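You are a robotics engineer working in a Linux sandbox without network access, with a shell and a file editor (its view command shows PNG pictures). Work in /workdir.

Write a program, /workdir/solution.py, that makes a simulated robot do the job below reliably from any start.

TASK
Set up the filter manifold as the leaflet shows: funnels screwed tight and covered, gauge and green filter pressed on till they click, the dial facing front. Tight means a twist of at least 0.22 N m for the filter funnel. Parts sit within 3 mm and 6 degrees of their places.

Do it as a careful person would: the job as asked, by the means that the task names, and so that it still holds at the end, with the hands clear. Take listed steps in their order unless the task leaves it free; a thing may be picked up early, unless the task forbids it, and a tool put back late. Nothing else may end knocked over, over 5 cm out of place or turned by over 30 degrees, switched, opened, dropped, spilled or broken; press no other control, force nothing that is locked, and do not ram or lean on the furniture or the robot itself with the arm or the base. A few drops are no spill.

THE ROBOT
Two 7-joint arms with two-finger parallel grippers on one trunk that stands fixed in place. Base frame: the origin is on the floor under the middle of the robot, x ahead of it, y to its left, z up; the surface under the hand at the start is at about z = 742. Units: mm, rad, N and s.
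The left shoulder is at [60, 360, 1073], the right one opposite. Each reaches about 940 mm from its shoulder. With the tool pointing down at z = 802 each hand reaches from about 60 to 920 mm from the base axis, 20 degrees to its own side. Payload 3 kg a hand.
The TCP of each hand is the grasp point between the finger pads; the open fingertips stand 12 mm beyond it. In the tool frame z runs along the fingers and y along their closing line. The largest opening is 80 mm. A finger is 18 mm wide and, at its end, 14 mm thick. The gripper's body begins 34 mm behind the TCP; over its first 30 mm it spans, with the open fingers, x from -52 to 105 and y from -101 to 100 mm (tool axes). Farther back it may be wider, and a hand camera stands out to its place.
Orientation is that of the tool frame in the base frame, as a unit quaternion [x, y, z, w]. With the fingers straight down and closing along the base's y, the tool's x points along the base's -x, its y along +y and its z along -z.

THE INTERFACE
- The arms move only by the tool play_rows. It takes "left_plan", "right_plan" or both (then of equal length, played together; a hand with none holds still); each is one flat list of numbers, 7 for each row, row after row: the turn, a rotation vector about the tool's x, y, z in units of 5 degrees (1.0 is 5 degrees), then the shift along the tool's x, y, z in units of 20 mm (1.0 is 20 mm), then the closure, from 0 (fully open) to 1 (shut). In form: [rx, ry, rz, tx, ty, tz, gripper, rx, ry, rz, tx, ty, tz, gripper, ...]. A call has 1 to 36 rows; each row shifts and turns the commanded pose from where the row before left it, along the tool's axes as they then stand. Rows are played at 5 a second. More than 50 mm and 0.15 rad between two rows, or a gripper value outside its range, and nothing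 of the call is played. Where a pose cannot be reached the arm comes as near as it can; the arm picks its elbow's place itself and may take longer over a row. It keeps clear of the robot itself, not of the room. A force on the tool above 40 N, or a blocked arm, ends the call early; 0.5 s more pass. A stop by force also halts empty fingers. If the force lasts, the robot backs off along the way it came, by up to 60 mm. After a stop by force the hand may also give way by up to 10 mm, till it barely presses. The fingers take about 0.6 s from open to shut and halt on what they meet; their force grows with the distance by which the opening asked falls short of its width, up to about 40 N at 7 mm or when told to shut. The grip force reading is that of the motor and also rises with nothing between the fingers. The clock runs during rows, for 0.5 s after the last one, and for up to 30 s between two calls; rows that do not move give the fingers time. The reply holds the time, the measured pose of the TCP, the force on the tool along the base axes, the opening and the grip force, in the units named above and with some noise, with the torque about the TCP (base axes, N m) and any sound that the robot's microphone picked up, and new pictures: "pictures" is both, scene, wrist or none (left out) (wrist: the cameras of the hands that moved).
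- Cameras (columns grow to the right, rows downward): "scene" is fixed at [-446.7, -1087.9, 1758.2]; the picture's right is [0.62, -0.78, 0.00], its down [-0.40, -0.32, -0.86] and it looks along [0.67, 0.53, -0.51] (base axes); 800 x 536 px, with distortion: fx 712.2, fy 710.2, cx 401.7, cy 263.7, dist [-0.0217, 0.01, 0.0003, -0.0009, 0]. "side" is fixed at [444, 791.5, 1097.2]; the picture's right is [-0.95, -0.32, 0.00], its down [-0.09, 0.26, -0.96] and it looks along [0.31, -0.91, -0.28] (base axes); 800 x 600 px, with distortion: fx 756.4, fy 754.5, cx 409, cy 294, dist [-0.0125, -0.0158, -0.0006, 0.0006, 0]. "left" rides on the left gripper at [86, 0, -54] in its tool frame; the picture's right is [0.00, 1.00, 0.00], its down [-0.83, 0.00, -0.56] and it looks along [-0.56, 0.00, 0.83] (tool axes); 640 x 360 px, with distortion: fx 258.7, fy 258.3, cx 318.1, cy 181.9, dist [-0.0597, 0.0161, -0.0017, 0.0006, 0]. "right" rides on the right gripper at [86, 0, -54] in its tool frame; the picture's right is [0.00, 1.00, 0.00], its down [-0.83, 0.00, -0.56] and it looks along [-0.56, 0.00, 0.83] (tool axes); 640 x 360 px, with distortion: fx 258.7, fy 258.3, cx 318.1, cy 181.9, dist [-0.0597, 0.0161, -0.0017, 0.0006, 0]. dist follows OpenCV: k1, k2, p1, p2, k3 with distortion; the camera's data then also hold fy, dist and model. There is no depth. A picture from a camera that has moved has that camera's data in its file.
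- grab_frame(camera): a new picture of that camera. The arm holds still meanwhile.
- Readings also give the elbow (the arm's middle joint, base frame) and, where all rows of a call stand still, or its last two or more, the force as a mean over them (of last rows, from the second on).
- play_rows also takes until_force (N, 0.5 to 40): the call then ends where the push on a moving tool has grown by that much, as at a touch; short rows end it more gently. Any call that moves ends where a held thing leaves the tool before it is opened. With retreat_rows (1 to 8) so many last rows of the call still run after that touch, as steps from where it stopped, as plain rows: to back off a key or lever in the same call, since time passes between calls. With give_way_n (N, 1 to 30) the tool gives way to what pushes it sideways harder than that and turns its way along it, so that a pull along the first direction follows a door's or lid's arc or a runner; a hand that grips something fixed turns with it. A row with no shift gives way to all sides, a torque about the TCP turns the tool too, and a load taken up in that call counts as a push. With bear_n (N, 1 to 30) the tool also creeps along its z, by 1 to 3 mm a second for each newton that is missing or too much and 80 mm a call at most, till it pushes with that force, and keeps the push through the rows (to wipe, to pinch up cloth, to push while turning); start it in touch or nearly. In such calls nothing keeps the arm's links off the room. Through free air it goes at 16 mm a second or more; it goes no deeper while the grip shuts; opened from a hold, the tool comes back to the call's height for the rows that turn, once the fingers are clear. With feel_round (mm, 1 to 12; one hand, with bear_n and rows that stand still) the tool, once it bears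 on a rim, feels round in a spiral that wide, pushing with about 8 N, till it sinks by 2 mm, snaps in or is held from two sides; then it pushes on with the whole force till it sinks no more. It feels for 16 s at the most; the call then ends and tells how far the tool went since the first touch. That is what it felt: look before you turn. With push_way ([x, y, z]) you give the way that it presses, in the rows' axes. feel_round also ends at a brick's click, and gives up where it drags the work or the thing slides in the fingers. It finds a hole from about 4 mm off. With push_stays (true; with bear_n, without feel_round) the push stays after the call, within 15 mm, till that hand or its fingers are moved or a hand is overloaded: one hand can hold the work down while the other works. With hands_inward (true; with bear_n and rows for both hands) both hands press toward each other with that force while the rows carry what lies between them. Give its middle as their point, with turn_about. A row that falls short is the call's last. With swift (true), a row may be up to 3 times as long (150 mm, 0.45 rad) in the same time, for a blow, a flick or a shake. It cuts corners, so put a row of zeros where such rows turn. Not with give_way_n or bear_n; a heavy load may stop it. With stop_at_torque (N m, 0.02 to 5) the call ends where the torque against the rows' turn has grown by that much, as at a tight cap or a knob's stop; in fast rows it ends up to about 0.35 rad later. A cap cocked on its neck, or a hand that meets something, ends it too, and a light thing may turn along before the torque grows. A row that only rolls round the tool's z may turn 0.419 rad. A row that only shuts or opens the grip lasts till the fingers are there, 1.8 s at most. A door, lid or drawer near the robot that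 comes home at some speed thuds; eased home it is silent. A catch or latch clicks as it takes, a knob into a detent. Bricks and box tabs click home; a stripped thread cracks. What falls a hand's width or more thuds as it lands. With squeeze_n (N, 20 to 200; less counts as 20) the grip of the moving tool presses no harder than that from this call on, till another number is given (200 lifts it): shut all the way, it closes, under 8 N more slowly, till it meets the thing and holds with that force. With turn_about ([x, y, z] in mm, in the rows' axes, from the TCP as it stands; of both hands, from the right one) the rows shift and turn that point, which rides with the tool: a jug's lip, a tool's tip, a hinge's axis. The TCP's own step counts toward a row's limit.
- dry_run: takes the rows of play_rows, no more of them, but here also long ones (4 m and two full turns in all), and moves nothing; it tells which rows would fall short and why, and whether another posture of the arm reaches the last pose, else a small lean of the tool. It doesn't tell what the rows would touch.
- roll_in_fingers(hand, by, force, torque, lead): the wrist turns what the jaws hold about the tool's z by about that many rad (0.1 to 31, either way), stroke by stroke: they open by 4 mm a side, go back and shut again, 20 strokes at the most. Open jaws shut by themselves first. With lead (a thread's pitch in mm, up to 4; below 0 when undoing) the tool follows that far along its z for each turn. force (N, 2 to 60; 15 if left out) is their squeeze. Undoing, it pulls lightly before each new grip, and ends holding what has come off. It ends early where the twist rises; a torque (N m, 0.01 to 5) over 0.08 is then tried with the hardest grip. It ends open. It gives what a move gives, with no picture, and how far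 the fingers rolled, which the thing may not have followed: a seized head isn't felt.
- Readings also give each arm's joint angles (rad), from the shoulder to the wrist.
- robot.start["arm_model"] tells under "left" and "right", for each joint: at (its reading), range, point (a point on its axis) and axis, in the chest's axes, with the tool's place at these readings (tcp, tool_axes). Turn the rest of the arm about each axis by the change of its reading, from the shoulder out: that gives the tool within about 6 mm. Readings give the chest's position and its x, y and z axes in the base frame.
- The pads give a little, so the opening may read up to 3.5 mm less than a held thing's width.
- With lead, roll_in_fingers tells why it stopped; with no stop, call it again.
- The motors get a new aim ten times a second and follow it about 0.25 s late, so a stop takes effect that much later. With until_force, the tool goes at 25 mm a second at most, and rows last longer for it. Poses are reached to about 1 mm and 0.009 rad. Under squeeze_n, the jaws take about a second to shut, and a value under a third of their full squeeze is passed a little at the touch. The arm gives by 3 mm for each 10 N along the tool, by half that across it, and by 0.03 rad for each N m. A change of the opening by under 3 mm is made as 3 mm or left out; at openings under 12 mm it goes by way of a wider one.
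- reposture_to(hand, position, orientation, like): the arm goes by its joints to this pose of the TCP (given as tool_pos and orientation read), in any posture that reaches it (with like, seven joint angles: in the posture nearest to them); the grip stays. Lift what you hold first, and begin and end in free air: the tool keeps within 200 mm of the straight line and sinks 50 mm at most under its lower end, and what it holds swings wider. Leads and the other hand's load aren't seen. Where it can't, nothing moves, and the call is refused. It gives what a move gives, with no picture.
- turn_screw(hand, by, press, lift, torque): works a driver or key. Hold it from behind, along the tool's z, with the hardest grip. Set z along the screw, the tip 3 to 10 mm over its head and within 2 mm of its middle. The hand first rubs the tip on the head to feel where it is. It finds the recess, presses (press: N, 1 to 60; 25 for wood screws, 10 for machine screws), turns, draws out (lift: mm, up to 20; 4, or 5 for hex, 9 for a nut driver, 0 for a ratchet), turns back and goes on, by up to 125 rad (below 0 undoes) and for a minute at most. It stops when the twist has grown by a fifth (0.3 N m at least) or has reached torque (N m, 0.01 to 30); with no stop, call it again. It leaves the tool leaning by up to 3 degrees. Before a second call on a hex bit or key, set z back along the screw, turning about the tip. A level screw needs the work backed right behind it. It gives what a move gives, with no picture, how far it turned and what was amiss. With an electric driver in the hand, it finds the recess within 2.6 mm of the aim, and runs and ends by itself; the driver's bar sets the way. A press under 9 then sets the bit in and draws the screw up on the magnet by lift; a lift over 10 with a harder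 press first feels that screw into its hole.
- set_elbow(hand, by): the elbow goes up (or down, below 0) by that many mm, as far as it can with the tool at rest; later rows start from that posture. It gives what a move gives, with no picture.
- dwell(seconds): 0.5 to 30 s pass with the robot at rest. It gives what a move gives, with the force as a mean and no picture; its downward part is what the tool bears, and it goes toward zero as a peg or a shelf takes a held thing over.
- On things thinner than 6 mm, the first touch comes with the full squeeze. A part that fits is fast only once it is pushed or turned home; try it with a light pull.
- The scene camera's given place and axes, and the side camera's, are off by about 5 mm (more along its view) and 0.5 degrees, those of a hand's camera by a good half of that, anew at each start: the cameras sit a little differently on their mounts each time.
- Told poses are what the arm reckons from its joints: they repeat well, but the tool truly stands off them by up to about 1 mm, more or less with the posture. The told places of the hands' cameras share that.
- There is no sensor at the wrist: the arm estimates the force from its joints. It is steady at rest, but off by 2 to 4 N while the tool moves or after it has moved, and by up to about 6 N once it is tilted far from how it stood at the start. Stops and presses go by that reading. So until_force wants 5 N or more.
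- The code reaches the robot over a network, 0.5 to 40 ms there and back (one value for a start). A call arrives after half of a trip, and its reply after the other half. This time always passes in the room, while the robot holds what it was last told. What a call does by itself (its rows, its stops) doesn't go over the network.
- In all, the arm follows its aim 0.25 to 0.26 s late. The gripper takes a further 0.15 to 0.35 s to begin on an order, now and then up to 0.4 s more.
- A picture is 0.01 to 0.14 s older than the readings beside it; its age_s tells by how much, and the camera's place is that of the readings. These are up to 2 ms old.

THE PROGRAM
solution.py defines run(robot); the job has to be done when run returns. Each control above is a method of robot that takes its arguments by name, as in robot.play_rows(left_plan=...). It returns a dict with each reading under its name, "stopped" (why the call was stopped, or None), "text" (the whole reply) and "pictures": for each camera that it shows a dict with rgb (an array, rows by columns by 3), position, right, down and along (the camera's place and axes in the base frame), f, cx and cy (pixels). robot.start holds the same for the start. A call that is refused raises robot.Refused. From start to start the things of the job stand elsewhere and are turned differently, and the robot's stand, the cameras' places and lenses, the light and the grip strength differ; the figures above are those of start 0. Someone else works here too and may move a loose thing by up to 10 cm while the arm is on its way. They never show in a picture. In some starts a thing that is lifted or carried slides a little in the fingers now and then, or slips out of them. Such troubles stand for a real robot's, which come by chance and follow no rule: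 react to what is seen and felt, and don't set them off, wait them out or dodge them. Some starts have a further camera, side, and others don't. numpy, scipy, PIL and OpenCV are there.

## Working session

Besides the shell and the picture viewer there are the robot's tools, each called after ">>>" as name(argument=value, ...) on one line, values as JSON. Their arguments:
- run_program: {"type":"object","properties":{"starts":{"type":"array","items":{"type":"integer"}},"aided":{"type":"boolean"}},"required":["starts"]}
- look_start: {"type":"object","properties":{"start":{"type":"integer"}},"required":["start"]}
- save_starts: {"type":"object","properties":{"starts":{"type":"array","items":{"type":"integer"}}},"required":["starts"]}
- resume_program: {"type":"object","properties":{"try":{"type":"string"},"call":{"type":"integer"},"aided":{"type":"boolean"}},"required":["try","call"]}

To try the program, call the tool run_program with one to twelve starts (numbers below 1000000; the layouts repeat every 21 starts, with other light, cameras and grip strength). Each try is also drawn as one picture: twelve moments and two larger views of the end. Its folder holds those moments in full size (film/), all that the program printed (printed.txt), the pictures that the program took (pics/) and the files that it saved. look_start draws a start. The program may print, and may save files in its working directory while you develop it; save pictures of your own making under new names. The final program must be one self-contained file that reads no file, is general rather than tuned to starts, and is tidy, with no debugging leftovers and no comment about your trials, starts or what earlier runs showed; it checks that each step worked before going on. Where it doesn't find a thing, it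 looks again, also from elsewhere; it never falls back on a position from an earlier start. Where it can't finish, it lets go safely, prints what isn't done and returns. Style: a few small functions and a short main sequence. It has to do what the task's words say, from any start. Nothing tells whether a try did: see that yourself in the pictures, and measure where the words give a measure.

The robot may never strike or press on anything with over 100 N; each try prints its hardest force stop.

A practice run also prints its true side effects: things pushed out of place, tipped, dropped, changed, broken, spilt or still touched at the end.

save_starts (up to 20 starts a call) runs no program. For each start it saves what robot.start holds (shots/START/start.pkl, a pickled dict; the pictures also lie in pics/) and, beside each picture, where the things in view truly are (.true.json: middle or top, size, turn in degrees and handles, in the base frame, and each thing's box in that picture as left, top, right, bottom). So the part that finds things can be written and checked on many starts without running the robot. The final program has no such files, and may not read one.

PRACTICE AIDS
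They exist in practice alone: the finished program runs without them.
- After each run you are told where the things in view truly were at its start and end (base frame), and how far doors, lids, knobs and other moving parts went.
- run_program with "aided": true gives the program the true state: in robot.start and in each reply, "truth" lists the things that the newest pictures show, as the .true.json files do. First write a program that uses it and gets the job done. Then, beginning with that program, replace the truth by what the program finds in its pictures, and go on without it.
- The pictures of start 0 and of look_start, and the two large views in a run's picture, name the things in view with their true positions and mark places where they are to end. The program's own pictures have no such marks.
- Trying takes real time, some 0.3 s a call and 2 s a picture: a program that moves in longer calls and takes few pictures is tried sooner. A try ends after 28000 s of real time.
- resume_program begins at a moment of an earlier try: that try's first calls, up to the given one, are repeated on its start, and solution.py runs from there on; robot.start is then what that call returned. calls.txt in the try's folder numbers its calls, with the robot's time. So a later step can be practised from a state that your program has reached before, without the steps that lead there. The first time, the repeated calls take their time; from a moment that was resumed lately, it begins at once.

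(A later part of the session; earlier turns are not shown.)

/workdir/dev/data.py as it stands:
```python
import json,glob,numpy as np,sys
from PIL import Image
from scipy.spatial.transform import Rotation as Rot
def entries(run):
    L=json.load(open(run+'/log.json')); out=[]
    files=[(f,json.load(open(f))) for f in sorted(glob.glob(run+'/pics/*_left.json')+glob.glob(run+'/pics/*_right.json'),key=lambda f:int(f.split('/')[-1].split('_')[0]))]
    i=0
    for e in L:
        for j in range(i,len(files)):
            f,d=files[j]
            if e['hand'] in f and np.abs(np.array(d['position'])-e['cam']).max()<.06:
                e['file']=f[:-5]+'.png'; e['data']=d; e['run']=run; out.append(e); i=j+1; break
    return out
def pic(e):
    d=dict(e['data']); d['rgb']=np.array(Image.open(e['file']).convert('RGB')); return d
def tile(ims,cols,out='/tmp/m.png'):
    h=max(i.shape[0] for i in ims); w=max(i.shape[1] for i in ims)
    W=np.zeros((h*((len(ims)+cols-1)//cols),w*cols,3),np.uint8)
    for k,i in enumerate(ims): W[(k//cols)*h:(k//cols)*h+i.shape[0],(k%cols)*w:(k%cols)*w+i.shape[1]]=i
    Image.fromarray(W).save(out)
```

View /tmp/m.png

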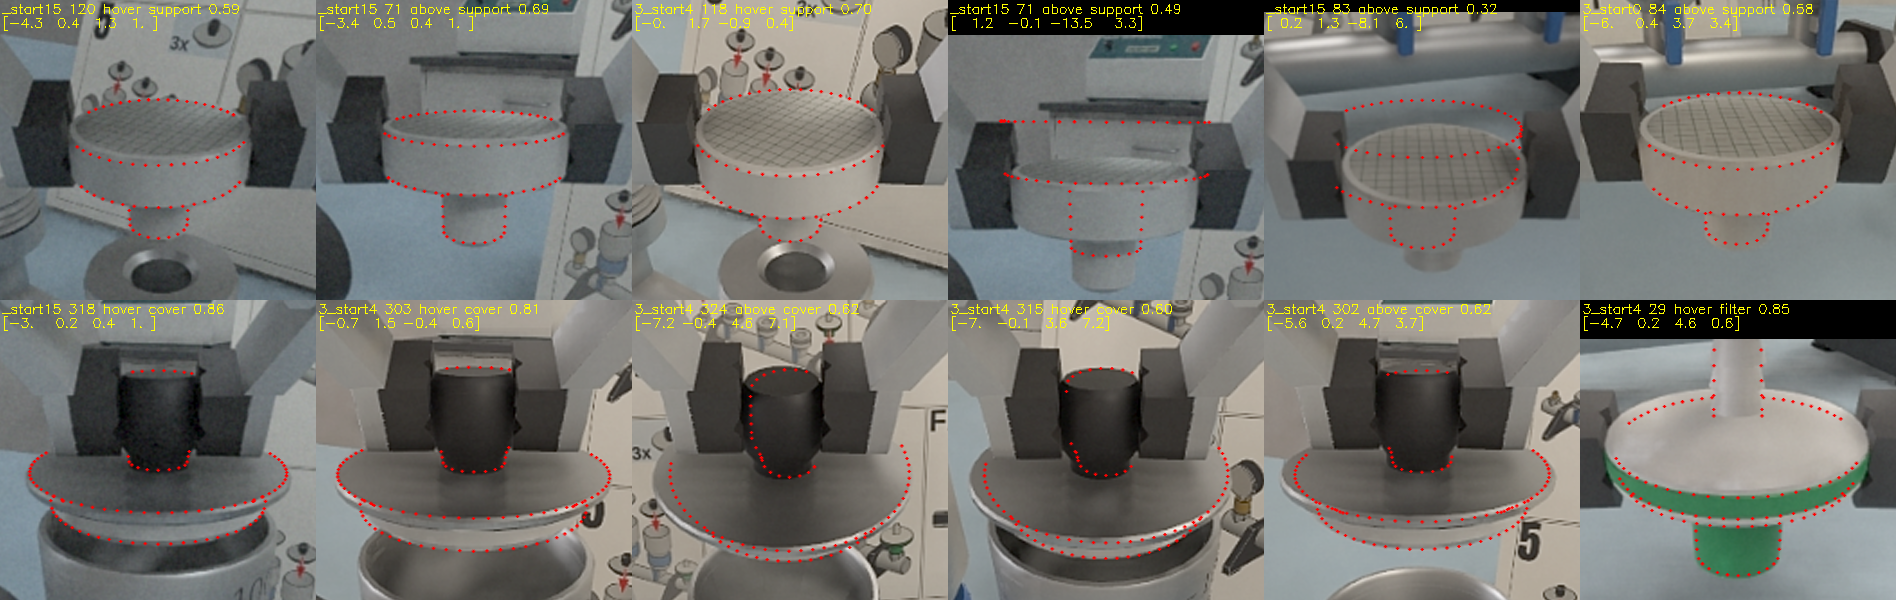

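```bash
cd /workdir && ls -la . src dev runs | head -120 && cat src/a_vision.py
```

```text
.:
total 48
drwxr-xr-x  8 agent agent  4096 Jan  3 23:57 .
drwxr-xr-x 22 root  root   4096 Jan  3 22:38 ..
drwxr-xr-x  2 agent agent  4096 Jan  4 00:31 dev
drwxr-xr-x  2 agent agent  4096 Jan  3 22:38 pics
drwxr-xr-x 28 agent agent  4096 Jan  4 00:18 runs
drwxr-xr-x 28 agent agent  4096 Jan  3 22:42 shots
-rw-r--r--  1 agent agent 13830 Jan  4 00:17 solution.py
drwxr-xr-x  2 agent agent  4096 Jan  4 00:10 src
drwxr-xr-x  3 agent agent  4096 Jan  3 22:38 start0

dev:
total 140
drwxr-xr-x 2 agent agent  4096 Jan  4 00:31 .
drwxr-xr-x 8 agent agent  4096 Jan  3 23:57 ..
-rw-r--r-- 1 agent agent 11210 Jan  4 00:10 a_vision_old.py
-rw-r--r-- 1 agent agent 14084 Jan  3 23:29 aided1.py
-rw-r--r-- 1 agent agent  5279 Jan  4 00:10 bundle.pkl
-rw-r--r-- 1 agent agent  4740 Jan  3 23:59 bundle.py
-rw-r--r-- 1 agent agent  1965 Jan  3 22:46 cam.py
-rw-r--r-- 1 agent agent  1034 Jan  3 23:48 data.py
-rw-r--r-- 1 agent agent 15783 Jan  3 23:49 drop.py
-rw-r--r-- 1 agent agent  1641 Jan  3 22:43 e1.py
-rw-r--r-- 1 agent agent  2349 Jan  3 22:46 e2.py
-rw-r--r-- 1 agent agent  2430 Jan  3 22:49 e3.py
-rw-r--r-- 1 agent agent   597 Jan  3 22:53 e4.py
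-rw-r--r-- 1 agent agent   989 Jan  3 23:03 e5.py
-rw-r--r-- 1 agent agent   577 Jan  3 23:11 e6.py
-rw-r--r-- 1 agent agent   370 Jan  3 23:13 e7.py
-rw-r--r-- 1 agent agent   811 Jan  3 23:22 e8.py
-rw-r--r-- 1 agent agent  2800 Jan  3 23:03 lib0.py
-rw-r--r-- 1 agent agent  1992 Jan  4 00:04 models0.py
-rw-r--r-- 1 agent agent   628 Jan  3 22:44 mont.py
-rw-r--r-- 1 agent agent  1331 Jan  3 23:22 reach.py
-rw-r--r-- 1 agent agent  1200 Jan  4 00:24 t_survey.py
-rw-r--r-- 1 agent agent  2660 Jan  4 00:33 t_track.py
-rw-r--r-- 1 agent agent  2531 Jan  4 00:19 vis.py
-rw-r--r-- 1 agent agent   587 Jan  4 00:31 worst.py

runs:
total 112
drwxr-xr-x 28 agent agent 4096 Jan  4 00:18 .
drwxr-xr-x  8 agent agent 4096 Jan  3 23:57 ..
drwxr-xr-x  4 agent agent 4096 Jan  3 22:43 003_start8
drwxr-xr-x  4 agent agent 4096 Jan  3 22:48 004_start8
drwxr-xr-x  4 agent agent 4096 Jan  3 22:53 005_start8
drwxr-xr-x  4 agent agent 4096 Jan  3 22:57 006_start8
drwxr-xr-x  4 agent agent 4096 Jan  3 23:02 007_start8
drwxr-xr-x  4 agent agent 4096 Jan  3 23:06 008_start8
drwxr-xr-x  4 agent agent 4096 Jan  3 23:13 009_start8
drwxr-xr-x  4 agent agent 4096 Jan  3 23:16 010_start8
drwxr-xr-x  4 agent agent 4096 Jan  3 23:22 011_start8
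drwxr-xr-x  4 agent agent 4096 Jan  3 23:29 012_start8
drwxr-xr-x  4 agent agent 4096 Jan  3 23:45 013_start0
drwxr-xr-x  4 agent agent 4096 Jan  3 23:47 013_start15
drwxr-xr-x  4 agent agent 4096 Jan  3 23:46 013_start2
drwxr-xr-x  4 agent agent 4096 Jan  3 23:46 013_start4
drwxr-xr-x  4 agent agent 4096 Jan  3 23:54 014_start1
drwxr-xr-x  4 agent agent 4096 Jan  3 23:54 014_start10
drwxr-xr-x  4 agent agent 4096 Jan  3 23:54 014_start12
drwxr-xr-x  4 agent agent 4096 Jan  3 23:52 014_start3
drwxr-xr-x  4 agent agent 4096 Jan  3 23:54 014_start5
drwxr-xr-x  4 agent agent 4096 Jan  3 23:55 014_start7
drwxr-xr-x  4 agent agent 4096 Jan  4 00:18 015_start0
drwxr-xr-x  4 agent agent 4096 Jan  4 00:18 015_start12
drwxr-xr-x  4 agent agent 4096 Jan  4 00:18 015_start24
drwxr-xr-x  4 agent agent 4096 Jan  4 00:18 015_start3
drwxr-xr-x  4 agent agent 4096 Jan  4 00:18 015_start6
drwxr-xr-x  4 agent agent 4096 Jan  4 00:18 015_start9

src:
total 36
drwxr-xr-x 2 agent agent  4096 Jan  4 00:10 .
drwxr-xr-x 8 agent agent  4096 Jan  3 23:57 ..
-rw-r--r-- 1 agent agent 18257 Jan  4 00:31 a_vision.py
-rw-r--r-- 1 agent agent  5976 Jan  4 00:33 b_models.py
"""Sets up the membrane filter manifold: gauge, guard filter, supports, funnels, covers."""
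from dataclasses import dataclass, replace
from functools import cached_property

import cv2
import numpy as np
from scipy.spatial.transform import Rotation as Rot

X, Y, Z = np.eye(3)
UPRIGHT = Rot.identity()


def norm(v):
    return np.linalg.norm(v, axis=-1)


def unit(v):
    return v / np.maximum(norm(v), 1e-9)[..., None]


def grid(*ranges):
    return np.stack(np.meshgrid(*ranges, indexing='ij'), -1).reshape(-1, len(ranges)).astype(float)


def span(reach, step):
    return step * np.arange(-(reach // step), reach // step + 1)


def turned(yaw, tilt=0, spin=0):
    return Rot.from_euler('ZYZ', np.stack(np.broadcast_arrays(yaw, tilt, spin), -1), degrees=True)


# ---------------------------------------------------------------- shapes

class Lathe:
    """A solid of revolution. Each profile row is: radius, height, whether that circle
    shows as a line, and the colour of the face from there to the next row."""

    def __init__(self, profile, origin=(0, 0, 0), axis=Z):
        self.profile, self.origin, self.axis = profile, np.array(origin, float), np.array(axis, float)
        self.r, self.z, self.sharp = np.array([row[:3] for row in profile], float).T
        self.dr, self.dz = np.diff(self.r), np.diff(self.z)

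    def placed(self, pos, rot=UPRIGHT):
        return Lathe(self.profile, pos + rot.apply(self.origin), rot.apply(self.axis))

    def frame(self, eye):
        """The eye's distance from the axis and its height, and axes whose first points at it."""
        way = eye - self.origin + [1e-3, 2e-3, 3e-3]
        out = way - self.axis * (way @ self.axis)
        return norm(out), way @ self.axis, np.array([unit(out), np.cross(self.axis, unit(out)), self.axis])

    def edges(self, eye, pitch):
        """Points and tangents along the sharp circles and the outline."""
        far, high, axes = self.frame(eye)
        points, tangents = [], []
        for i in range(1, len(self.dr)):
            r, z = self.r[i], self.z[i]
            a = np.linspace(0, 2 * np.pi, max(4, int(2 * np.pi * r / pitch)), endpoint=False)
            below, above = [self.dz[j] * (far * np.cos(a) - r) > self.dr[j] * (high - z) for j in (i - 1, i)]
            a = a[below | above if self.sharp[i] else below ^ above]
            points.append(np.array([r * np.cos(a), r * np.sin(a), 0 * a + z]).T)
            tangents.append(np.array([-np.sin(a), np.cos(a), 0 * a]).T)
        for r, z, dr, dz in zip(self.r, self.z, self.dr, self.dz):
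            c = (r + dr * (high - z) / dz) / far if dz > 2.5 else 1
            n = max(1, round(np.hypot(dr, dz) / pitch))
            for side in (1, -1) if abs(c) < 0.95 else ():
                out = np.array([c, side * np.sqrt(1 - c * c), 0])
                along = dr * out + dz * Z
                points.append(r * out + z * Z + np.outer((np.arange(n) + 0.5) / n, along))
                tangents.append(np.tile(unit(along), (n, 1)))
        return self.origin + np.vstack(points) @ axes, np.vstack(tangents) @ axes

    def skin(self, eye, around=14, along=2):
        """Points all over the faces, with their colours and sizes for the eye; thin bands count less."""
        far, high, axes = self.frame(eye)
        i, share, a = grid(range(len(self.dr)), (np.arange(along) + 0.5) / along,
                           np.arange(around) * 2 * np.pi / around).T
        i = i.astype(int)
        r, z = self.r[i] + share * self.dr[i], self.z[i] + share * self.dz[i]
        points = self.origin + np.array([r * np.cos(a), r * np.sin(a), z]).T @ axes
        distance = norm(eye - points)
        breadth = np.maximum(self.dz[i] * (far * np.cos(a) - r) - self.dr[i] * (high - z), 0) / distance ** 2
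        colours = np.array([(*row, '')[3] for row in self.profile])[i]
        return points, colours, breadth * np.minimum(breadth / 0.025, 1) ** 2 * 2 * np.pi * r / (around * along * distance)

    def hides(self, points, eye):
        """Which of the points have this solid between them and the eye."""
        far, high, axes = self.frame(eye)
        p = ((points - self.origin) @ axes.T)[:, None]
        way = unit([far, 0, high] - p)
        rise = np.where(self.dz == 0, 0.01, self.dz)
        r, dr = self.r[:-1] - 0.2 + self.dr / rise * (p[..., 2] - self.z[:-1]), self.dr / rise * way[..., 2]
        a = (way[..., :2] ** 2).sum(-1) - dr * dr
        b = (way[..., :2] * p[..., :2]).sum(-1) - r * dr
        c = (p[..., :2] ** 2).sum(-1) - r * r
        with np.errstate(invalid='ignore', divide='ignore'):
            t = (-b + np.array([1, -1])[:, None, None] * np.sqrt(b * b - a * c)) / a
            share = (p[..., 2] + t * way[..., 2] - self.z[:-1]) / rise
            return ((t > 1) & (share >= 0) & (share <= 1)).any(axis=(0, 2))


@dataclass(eq=False)
class Kind:
    """A kind of thing; heights count from its foot."""
    name: str
    count: int
    lathes: list
    middle: float           # height of the middle of its bulk
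    cue: tuple              # a colour that always shows within so many mm of the middle
    clarity: float          # share of its edges that a picture usually shows
    rests: tuple = ()       # tilts at which it can lie when fallen
    grips: tuple = ()       # height and width of where to hold it: first as a rule, last when overturned
    lean: float = 0         # lean of the hand that suits it
    seat: float = 0         # height of its foot on the manifold
    depth: float = 0        # how far it slides on after it first meets its seat


GAUGE = Kind('vacuum gauge', 1, [
    Lathe([(0, 0, 0, 'brass'), (9.9, 0.4, 1, 'brass'), (9.6, 18.2, 1), (6.3, 19, 0), (6.2, 24, 0), (0, 24, 0)]),
    Lathe([(0, -10, 0, 'black'), (20.1, -9.8, 0), (21.7, -8.3, 0, 'black'), (21.8, 8.7, 0),
           (19.4, 10.4, 1, 'white'), (0, 10.4, 0)], 45 * Z, -X)],
    45, ('black', 24), 0.6, (74, 90, 112), ((41, 44),), lean=15, seat=56, depth=14)
FILTER = Kind('green filter', 1, [
    Lathe([(0, 0, 0), (10, 0, 1, 'green'), (9.8, 17.6, 1, 'white'), (24.3, 21.1, 0), (25.1, 23.1, 1, 'green'),
           (25, 27, 1), (24.3, 28.2, 0, 'white'), (4.8, 31.8, 0, 'white'), (4.1, 47.3, 0), (0, 48, 0)])],
    25, ('white', 15), 0.65, (56, 95, 136, 180), ((22, 50), (5, 20)), lean=10, seat=56, depth=14)
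SUPPORT = Kind('membrane support', 3, [
    Lathe([(0, 0, 0, 'white'), (7.4, 0.7, 1, 'white'), (7.4, 16, 0, 'white'), (20, 16.2, 1, 'white'),
           (19.9, 25.3, 1, 'white'), (0, 26, 0)])],
    20, ('white', 6), 0.8, (49, 90, 140, 180), ((23, 40), (3, 15)), lean=10, seat=74, depth=16)
FUNNEL = Kind('filter funnel', 3, [
    Lathe([(21, 12, 0, 'blue'), (21.1, 0, 0), (25.9, 0.7, 1, 'blue'), (25, 24, 1), (20.7, 24, 0, 'steel'),
           (29.1, 39.7, 0, 'steel'), (28.6, 79.5, 1), (26.9, 79.5, 1), (27, 40, 0), (18, 22, 0)])],
    42, ('blue', 45), 0.55, (50, 86, 180), ((68, 58), (12, 51)), lean=25, seat=80, depth=20)
COVER = Kind('funnel cover', 3, [
    Lathe([(0, 0, 0, 'grey'), (25.6, 0.5, 0), (25.6, 5.8, 0), (29.5, 8.8, 1, 'grey'), (6.8, 9.3, 1, 'black'),
           (7.2, 12, 0), (9, 16.4, 0, 'black'), (8.6, 28.1, 0, 'black'), (0, 29, 0)])],
    12, ('grey', 24), 0.75, (25, 140, 180), ((22, 17), (7, 60)), lean=10, seat=152.8, depth=7)
PARTS = SUPPORT, COVER, FILTER, FUNNEL, GAUGE

STATIONS, NIPPLES = (81.5, 0, -81.5), (152, -152)
MANIFOLD = Kind('filter manifold', 1, [
    Lathe([(0, -172, 0), (13.9, -170, 0), (13.9, 170, 0), (0, 172, 0)], 34 * Z, Y),
    *[Lathe([(11, 45, 0), (10.9, 62.3, 0), (20.8, 70, 1), (21, 79.9, 1), (20.7, 88, 0), (19.8, 90, 1, 'grey'),
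             (10.1, 90, 1), (8.2, 87.9, 1), (8, 74, 0), (0, 74, 0)], y * Y) for y in STATIONS],
    *[Lathe([(9.2, 48, 0), (9.2, 56, 0), (4.8, 56, 0, 'brass'), (4.8, 68.3, 0), (3.4, 70, 0, 'brass'), (0, 70, 0)],
            y * Y) for y in NIPPLES]],
    70, ('blue', 45), 0.52)


@dataclass(eq=False)
class Thing:
    """A thing at a pose; `extras` are the shapes of what is mounted on it, in its own axes."""
    kind: Kind
    pos: np.ndarray
    rot: Rot
    extras: tuple = ()
    score: float = 0

    def at(self, points):
        return self.pos + self.rot.apply(points)

    @cached_property
    def lathes(self):
        return [lathe.placed(self.pos, self.rot) for lathe in (*self.kind.lathes, *self.extras)]

    @cached_property
    def cloud(self):
        return np.vstack([lathe.skin(lathe.origin + 999, 48, int(lathe.dz.max() / 3) + 6)[0] for lathe in self.lathes])

    @property
    def middle(self):
        return self.at(Z * self.kind.middle)

    @property
    def tilt(self):
        return np.degrees(np.arccos(np.clip(self.rot.apply(Z)[2], -1, 1)))

    @property
    def bottom(self):
        return min(self.pos[2], *[min(s.origin[2] + s.z * s.axis[2] - s.r * norm(s.axis[:2])) for s in self.lathes])

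    def moved(self, shift, turn=UPRIGHT):
        """The same thing shifted, and turned about its middle."""
        return replace(self, pos=self.middle + shift + turn.apply(self.pos - self.middle), rot=turn * self.rot)

    def resting(self, spot):
        return self.moved(spot - np.r_[self.middle[:2], self.bottom])

    def hides(self, points, eye):
        return np.any([lathe.hides(points, eye) for lathe in self.lathes], axis=0)

    def edges(self, eye, pitch):
        points, tangents = map(np.vstack, zip(*[lathe.edges(eye, pitch) for lathe in self.lathes]))
        shown = ~self.hides(points, eye)
        return points[shown], tangents[shown]

    def faces(self, eye):
        points, colours, sizes = map(np.concatenate, zip(*[lathe.skin(eye) for lathe in self.lathes]))
        shown = (colours != '') & (sizes > 0)
        shown[shown] = ~self.hides(points[shown], eye)
        return points[shown], colours[shown], sizes[shown]


# ---------------------------------------------------------------- pictures

# Least and most of log brightness, log red/green and log blue/green, measured against the grey fingers.
COLOURS = {'white': [(-0.3, -0.05, -0.09), (9, 0.07, 0.03)], 'black': [(-9, -0.1, -0.1), (-0.65, 0.1, 0.1)],
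           'grey': [(-0.8, -0.05, -0.06), (9, 0.06, 0.05)], 'steel': [(-1.4, -0.25, -0.06), (9, 0.06, 0.25)],
           'blue': [(-9, -9, 0.28), (9, -0.3, 9)], 'green': [(-9, -9, -9), (9, -0.22, -0.16)],
           'brass': [(-9, 0.04, -9), (9, 0.45, -0.25)]}
# Straight edges of a black finger pad in tool axes, y counted outward from its gripping face.
PAD_EDGES = np.array([[(8.5, 9.3, 10), (8.6, 9.4, -1.5)], [(7.7, 0.5, 10.4), (7.8, 8, 10.5)],
                      [(-9.4, 6.5, -5.1), (-9.3, 1, -5)], [(7, 8.1, -5.5), (-7, 8.1, -5.5)]])
FINGER = [grid((-10, 10), (-1, 15), (13, -5)),
          np.r_[grid((-10, 10), (6, 16), (-3,)), grid((-12, 12), (9, 27), (-23, -40))]]


class View:
    """A hand camera's picture, with the camera's place corrected by its mounting error."""

    def __init__(self, picture, tool_pos, tool_rot, opening, mount, grey):
        self.picture, self.tool_pos, self.tool_rot, self.opening, self.grey = picture, tool_pos, tool_rot, opening, grey
        self.image = cv2.GaussianBlur(np.asarray(picture['rgb'], np.float32), (0, 0), 0.8)
        self.slopes = [cv2.Sobel(self.image, -1, *d, scale=1 / 8) for d in ((1, 0), (0, 1))]
        self.grain = 0.5 + 2 * np.median(norm(self.slopes[0][::3, ::3]))
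        self.size = np.array(self.image.shape[1::-1])
        self.remount(mount)

    def remount(self, mount):
        self.eye = self.picture['position'] + self.tool_rot.apply(mount[:3])
        self.axes = Rot.from_rotvec(self.tool_rot.apply(mount[3:])).apply(
            [self.picture[k] for k in ('right', 'down', 'along')])

    @cached_property
    def tones(self):
        r, g, b = np.log((self.image + 4) / (self.grey + 4)).transpose(2, 0, 1)
        return np.dstack([(r + g + b) / 3, r - g, b - g])

    @cached_property
    def grooves(self):
        """Each pixel's edge as a complex number: twice its direction, and how clear it is."""
        twice = ((self.slopes[0] + 1j * self.slopes[1]) ** 2).sum(2)
        twice /= abs(twice) + self.grain ** 2
        return cv2.GaussianBlur(np.dstack([twice.real, twice.imag]), (0, 0), 1) @ np.complex64([1, 1j])

    @cached_property
    def fingers(self):
        mask = np.zeros(self.image.shape[:2], np.uint8)
        for block in FINGER:
            for corners in self.project(self.on_fingers(block)):
                cv2.fillConvexPoly(mask, cv2.convexHull(corners.astype(np.int32)), 1)
        return mask > 0

    def on_fingers(self, points):
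        return self.tool_pos + [self.tool_rot.apply((points + Y * self.opening / 2) * [1, side, 1]) for side in (1, -1)]

    def project(self, points):
        p = (points - self.eye) @ self.axes.T
        depth = np.maximum(p[..., 2], 0.3 * np.hypot(p[..., 0], p[..., 1]) + 1)
        x, y = p[..., 0] / depth, p[..., 1] / depth
        lens = self.picture
        k1, k2, p1, p2, k3 = lens.get('dist', np.zeros(5))
        r = np.minimum(x * x + y * y, 3)
        gain = 1 + r * (k1 + r * (k2 + r * k3)) + 2 * (p1 * y + p2 * x)
        return np.stack([lens['cx'] + lens['f'] * (x * gain + p2 * r),
                         lens['cy'] + lens.get('fy', lens['f']) * (y * gain + p1 * r)], -1)

    def shows(self, points, others=()):
        """Which points lie inside the picture, and neither behind a finger nor behind the other things."""
        pixels = self.project(points)
        local = (points - self.tool_pos) @ self.tool_rot.as_matrix()
        shown = ((pixels > 3) & (pixels < self.size - 4)).all(-1)
        shown &= ~self.at(self.fingers, pixels) | (abs(local[..., 1]) < self.opening / 2 - 1) | (local[..., 0] > 9)
        for other in others:
            way = other.middle - self.eye
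            if other.kind is MANIFOLD or (norm(np.cross(unit(points - self.eye), way)) < 50).any():
                shown &= ~other.hides(points, self.eye)
        return shown

    def at(self, layer, pixels):
        p = np.clip(np.rint(pixels), 0, self.size - 1).astype(int)
        return layer[p[..., 1], p[..., 0]]

    def looks(self, colour, points):
        """How well (0 to 1) the picture has this colour at the points."""
        tones = self.at(self.tones, self.project(points))
        return np.exp(-(((tones - np.clip(tones, *COLOURS[colour])) / (0.2, 0.05, 0.05)) ** 2).sum(-1))

    def covers(self, points):
        """Which points lie in the picture and near enough to be made out."""
        return self.shows(points) & (norm(points - self.eye) < 450)

    def normals(self, points, tangents):
        pixels = self.project(points)
        return pixels, unit(self.project(points + 0.1 * tangents) - pixels)[:, ::-1] * [1, -1]

    def nearest_edges(self, pixels, normals, reach):
        """How far along each normal the likeliest edge lies, and how clear it is (0 to 1)."""
        steps = span(2 * reach + 0.5, 0.5)
        spots = (pixels[:, None] + steps[:, None] * normals[:, None]).astype(np.float32)
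        dx, dy = [cv2.remap(slope, spots, None, cv2.INTER_CUBIC) for slope in self.slopes]
        nx, ny = normals.T[:, :, None, None]
        slope, aside = norm(dx * nx + dy * ny), norm(dx * ny - dy * nx)
        left, mid, right = slope[:, :-2], slope[:, 1:-1], slope[:, 2:]
        clear = (mid > left) * (mid >= right) * mid ** 2 / (mid ** 2 + 6 * aside[:, 1:-1] ** 2 + self.grain ** 2)
        best = np.argmax(clear * np.sqrt(mid) * np.exp(-0.5 * (steps[1:-1] / reach) ** 2), 1)
        left, mid, right, clear = [a[np.arange(len(best)), best] for a in (left, mid, right, clear)]
        return steps[best + 1] + np.clip(0.25 * (right - left) / (2 * mid - left - right + 1e-6), -0.25, 0.25), clear

    def equations(self, points, tangents, pivot, reach):
        """Rows that tie a small shift and turn of the points to the edges found near them."""
        if not len(points):
            return np.zeros((1, 6)), np.zeros(1), np.zeros(1)
        pixels, normals = self.normals(points, tangents)
        shift = np.stack([((self.project(points + 0.1 * way) - pixels) * normals).sum(1) * 10 for way in (X, Y, Z)], 1)
        return np.c_[shift, np.cross(points - pivot, shift)], *self.nearest_edges(pixels, normals, reach)


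def robust_step(equations, reach, moved, slack):
    """The step that best meets the edges within the slack, and how many of them it meets."""
    rows, offsets, clear = map(np.concatenate, zip(*equations))
    step, prior = np.zeros(6), np.linalg.inv(slack)
    for scale in (reach, reach / 1.5, reach / 2):
        weight = clear / (1 + ((offsets - rows @ step) / scale) ** 2)
        step = np.linalg.solve(rows.T * weight @ rows + prior, rows.T * weight @ offsets - prior @ moved)
    return step, clear @ np.exp(-0.5 * (offsets - rows @ step) ** 2)


def pad_edges(view):
    share = np.linspace(0, 1, 8)[:, None, None]
    points = (PAD_EDGES[:, 0] * (1 - share) + PAD_EDGES[:, 1] * share).reshape(-1, 3)
    tangents = np.tile(unit(PAD_EDGES[:, 1] - PAD_EDGES[:, 0]), (8, 1))
    return np.vstack(view.on_fingers(points)), view.tool_rot.apply(np.r_[tangents, tangents * [-1, 1, -1]])


def calibrate(views):
    """From how a camera sees its fingers: its mounting error (shift and turn in tool axes) and its grey."""
    shifts = grid(span(13, 1.3), span(10, 0.7), span(13, 0.8))
    score = 0
    for view in views:
        points, tangents = pad_edges(view)
        slopes = cv2.GaussianBlur(np.dstack([slope.mean(2) for slope in view.slopes]), (0, 0), 1)
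        slopes = view.at(slopes, view.project(points - view.tool_rot.apply(shifts)[:, None]))
        score = score + np.tanh((slopes * view.normals(points, tangents)[1]).sum(-1) / 5).mean(1)
    mount = np.r_[shifts[np.argmax(score)], 0, 0, 0]
    for reach in (3, 2, 1, 1):
        equations = []
        for view in views:
            view.remount(mount)
            rows, offsets, clear = view.equations(*pad_edges(view), view.eye, reach)
            equations.append((-rows @ np.kron(np.eye(2), view.tool_rot.as_matrix()), offsets, clear))
        mount = mount + robust_step(equations, reach, mount, np.diag([5] * 3 + [0.005] * 3) ** 2)[0]
    flank = grid([11], [14, 17, 20], [-16, -19, -22])
    return mount, np.median([view.at(view.image, view.project(view.on_fingers(flank))) for view in views], (0, 1, 2))
```

```bash
cd /workdir && cat src/b_models.py && cat dev/vis.py
```

```text
# ---------------------------------------------------------------- finding things

# How far (mm, rad) a fit may stray from its first guess.
LEVEL = np.diag([10, 10, 5, 0.004, 0.004, 0.3]) ** 2
FREE = np.diag([10, 10, 5, 0.2, 0.2, 0.3]) ** 2
NUDGED = np.diag([3, 3, 0.3, 0.001, 0.001, 0.01]) ** 2
HAND_SHADE = 38


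def colouring(thing, views, others, shifts=np.zeros((1, 3))):
    """How well the worst of a thing's colours is met, at each shift; one that fills few pixels counts little."""
    met, whole = {'': np.ones(len(shifts))}, {'': 1}
    for view in views:
        points, colours, sizes = thing.faces(view.eye)
        sizes = sizes * view.shows(points, others) * (norm(points - view.tool_pos) > HAND_SHADE)
        for c in set(colours):
            met[c] = met.get(c, 4e-4) + view.looks(c, points[colours == c] + shifts[:, None]) @ sizes[colours == c]
            whole[c] = whole.get(c, 4e-4) + sizes[colours == c].sum()
    return np.min([met[c] / whole[c] for c in met], axis=0)


def fit(thing, views, others=(), slack=FREE, reaches=(4, 2.5, 1.5, 1)):
    """The thing moved till its edges meet the pictures', and scored by edges and colours (1 is usual)."""
    moved, first = np.zeros(6), thing
    for reach in reaches:
        equations, due = [], 0
        for view in views:
            points, tangents = thing.edges(view.eye, 2.5)
            shown = view.shows(points, others)
            equations.append(view.equations(points[shown], tangents[shown], thing.middle, reach))
            due += max(shown.sum(), min(0.65 * len(shown), 130))
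        step, met = robust_step(equations, reach, moved, slack)
        moved += step
        thing = first.moved(moved[:3], Rot.from_rotvec(moved[3:]))
    return replace(thing, score=met / due / thing.kind.clarity * colouring(thing, views, others)[0])


def slide(thing, views, shifts, others=None):
    """The thing at that one of the shifts which suits the pictures best, roughly scored."""
    scores = 0
    for view in views:
        points, tangents = thing.edges(view.eye, 5)
        weights = (view.normals(points, tangents)[1] @ [1, -1j]) ** 2
        if others is not None:
            weights *= view.shows(points, others)
        grooves = view.at(view.grooves, view.project(points + shifts[:, None]))
        scores = scores + (grooves @ weights).real / (1 + abs(weights).sum())
    best = np.argsort(scores)[-12:]
    scores = scores[best] * colouring(thing, views, others or (), shifts[best])
    return replace(thing.moved(shifts[best[np.argmax(scores)]]), score=scores.max())


def attitudes(kind, fallen):
    if kind is MANIFOLD:
        return [turned(yaw) for yaw in span(16, 2)]
    return [turned(yaw, tilt, spin) for tilt in (0, *kind.rests * fallen)
            for spin in ([0] if kind is not GAUGE or not tilt else [0, 180] if tilt <= 90 else [90, -90])
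            for yaw in (range(0, 360, 20) if tilt % 180 or kind is GAUGE else [0])]


def clash(a, b):
    """Whether two things would take up the same room."""
    if b.kind is MANIFOLD:
        return norm(b.cloud - a.middle).min() < 10
    return norm(a.middle - b.middle) < 26


def guesses(model, view, level, fallen):
    """Rough poses, on this level, at which the picture may show such a thing."""
    kind, step = model.kind, max(1.5, (view.eye[2] - level) / 130)
    side = span(130 * step, step)
    spots = (view.eye * [1, 1, 0] + grid(side, side, [level])).reshape(len(side), -1, 3)
    middles = spots + Z * (25 if fallen else kind.middle)
    colour, within = kind.cue
    near = cv2.dilate(np.uint8(view.looks(colour, middles) > 0.5), np.ones((2 * int(within / step) + 3,) * 2))
    spots = spots[(near > 0) & view.covers(middles)]
    tiles = np.rint(spots[:, :2] / (28 * step)) @ [1, 1000]
    tiles = [spots[tiles == tile] for tile in np.unique(tiles)]
    return [slide(replace(model, rot=rot).resting(tile.mean(0)), [view], tile - tile.mean(0))
            for rot in attitudes(kind, fallen) for tile in tiles]


def search(model, view, views, level, others=(), fallen=False):
    """Such things as one picture suggests, each fitted to all pictures that cover it; best first."""
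    tried, found = [], []
    for guess in sorted(guesses(model, view, level, fallen), key=lambda thing: -thing.score)[:300]:
        if len(tried) == (20 if fallen else 8):
            break
        if sum(norm(guess.middle - t.middle) < 20 for t in tried) > 4 * fallen or any(clash(guess, o) for o in others):
            continue
        tried.append(guess)
        seen_in = sorted([v for v in views if v is view or v.covers(guess.middle)],
                         key=lambda v: norm(v.eye - guess.middle))[:3]
        depths = np.outer(span(21, 1.5), unit(view.eye - guess.middle))
        guess = slide(guess, seen_in, depths, others) if len(seen_in) > 1 else guess
        found.append(fit(guess, seen_in, others, FREE if fallen else LEVEL))
    return sorted(found, key=lambda thing: -thing.score)


def best(things):
    return max(things, key=lambda thing: thing.score)


def track(thing, view, others, slack, shifts, turns=(UPRIGHT,), margin=1.05):
    """The thing where it was, unless the picture favours one of the shifts and turns by the margin."""
    stray = best(slide(thing.moved(0, turn), [view], shifts, others) for turn in turns)
    stayed, strayed = [fit(guess, [view], others, slack, (2, 1.5, 1, 1)) for guess in (thing, stray)]
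    return strayed if strayed.score > stayed.score * margin else stayed


def track_held(thing, view):
    """The same for a thing between the pads, which mostly slides down and turns about their closing line."""
    across = view.tool_rot.apply(Y)
    slack = np.diag([0.2, 0.2, 2, 0.01, 0.01, 0.01]) ** 2 + np.kron(np.diag([1, 0.02]) ** 2, np.outer(across, across))
    shifts = grid(span(6, 0.75), np.arange(-18, 6, 0.75)) @ [np.cross(across, Z), Z]
    return track(thing, view, (), slack, shifts, Rot.from_rotvec(np.outer(span(20, 4), across), degrees=True), 1.3)
import sys,os,pickle,time; sys.path[:0]=['/workdir/dev','/workdir/src']
os.environ['OMP_NUM_THREADS']=os.environ['OPENBLAS_NUM_THREADS']='1'
from data import *
for f in sorted(glob.glob('/workdir/src/[a-z]_*.py')): exec(compile(open(f).read(),f,'exec'))
cv2.setNumThreads(0)
from multiprocessing import Pool
np.set_printoptions(suppress=True,precision=2,linewidth=200)
RUNS=sorted(glob.glob('/workdir/runs/01[345]*'))
def raw(e): return View(pic(e),np.array(e['pos']),Rot.from_quat(e['quat']),e['opening'],np.zeros(6),np.ones(3)*100)
def mounts(fresh=False):
    if not fresh and os.path.exists('/tmp/mounts2.pkl'): return pickle.load(open('/tmp/mounts2.pkl','rb'))
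    M={}
    for r in RUNS:
        E=entries(r)
        for h in ('left','right'):
            M[r,h]=calibrate([raw(e) for e in [e for e in E if e['hand']==h and e['tag']=='survey'][:2]])
    pickle.dump(M,open('/tmp/mounts2.pkl','wb')); return M
MOUNTS=mounts()
def view(e):
    m=(np.array(e['mount']),np.array(e['grey'])) if 'mount' in e else MOUNTS[e['run'],e['hand']]
    return View(pic(e),np.array(e['pos']),Rot.from_quat(e['quat']),e['opening'],*m)
def draw(v,pts,s=3,col=(255,0,0),im=None,gain=1.4):
    if im is None: im=cv2.resize((255*(v.picture['rgb']/255.)**(1/gain)).astype(np.uint8),None,fx=s,fy=s,interpolation=cv2.INTER_CUBIC)
    for p in v.project(pts): cv2.circle(im,tuple(np.rint(((p+.5)*s-.5)*4).astype(int).tolist()),4,col,-1,cv2.LINE_AA,2)
    return im
def crop(v,im,P,s,w,h):
    u=np.rint((v.project(P)+.5)*s).astype(int); im=np.pad(im,((h,h),(w,w),(0,0))); u=np.clip(u,0,v.size*s).astype(int)
    return im[u[1]+h//2:u[1]+h//2+h,u[0]+w//2:u[0]+w//2+w][::-1,::-1].copy()
def label(im,t):
    for i,l in enumerate(t.split('\n')): cv2.putText(im,l,(2,13+14*i),0,.45,(255,255,0))
    return im
NAMES={'vacuum gauge':(GAUGE,67),'pump guard filter':(FILTER,48),'membrane support':(SUPPORT,26),'filter funnel':(FUNNEL,80),'funnel cover':(COVER,29),'filter manifold':(MANIFOLD,90)}
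HEIGHT={k:h for k,h in NAMES.values()}
def things(e):
    out=[]
    for t in e['truth']:
        if t['name'] in NAMES:
            k,h=NAMES[t['name']]
            o=Thing(k,np.array([*t['centre'][:2],(t['centre'][2]-h/2+t['foot_top_z'][0]+t['foot_top_z'][1]-h)/3]),turned(t['yaw']+90)); o.t=t; out.append(o)
    return out
def centre(t): return t.at(Z*HEIGHT[t.kind]/2)
def miss(t,T):
    c=[o for o in T if o.kind is t.kind]
    if not c: return np.ones(3)*999,None
    o=min(c,key=lambda o:norm(centre(t)-o.t['centre'])); return centre(t)-o.t['centre'],o
```

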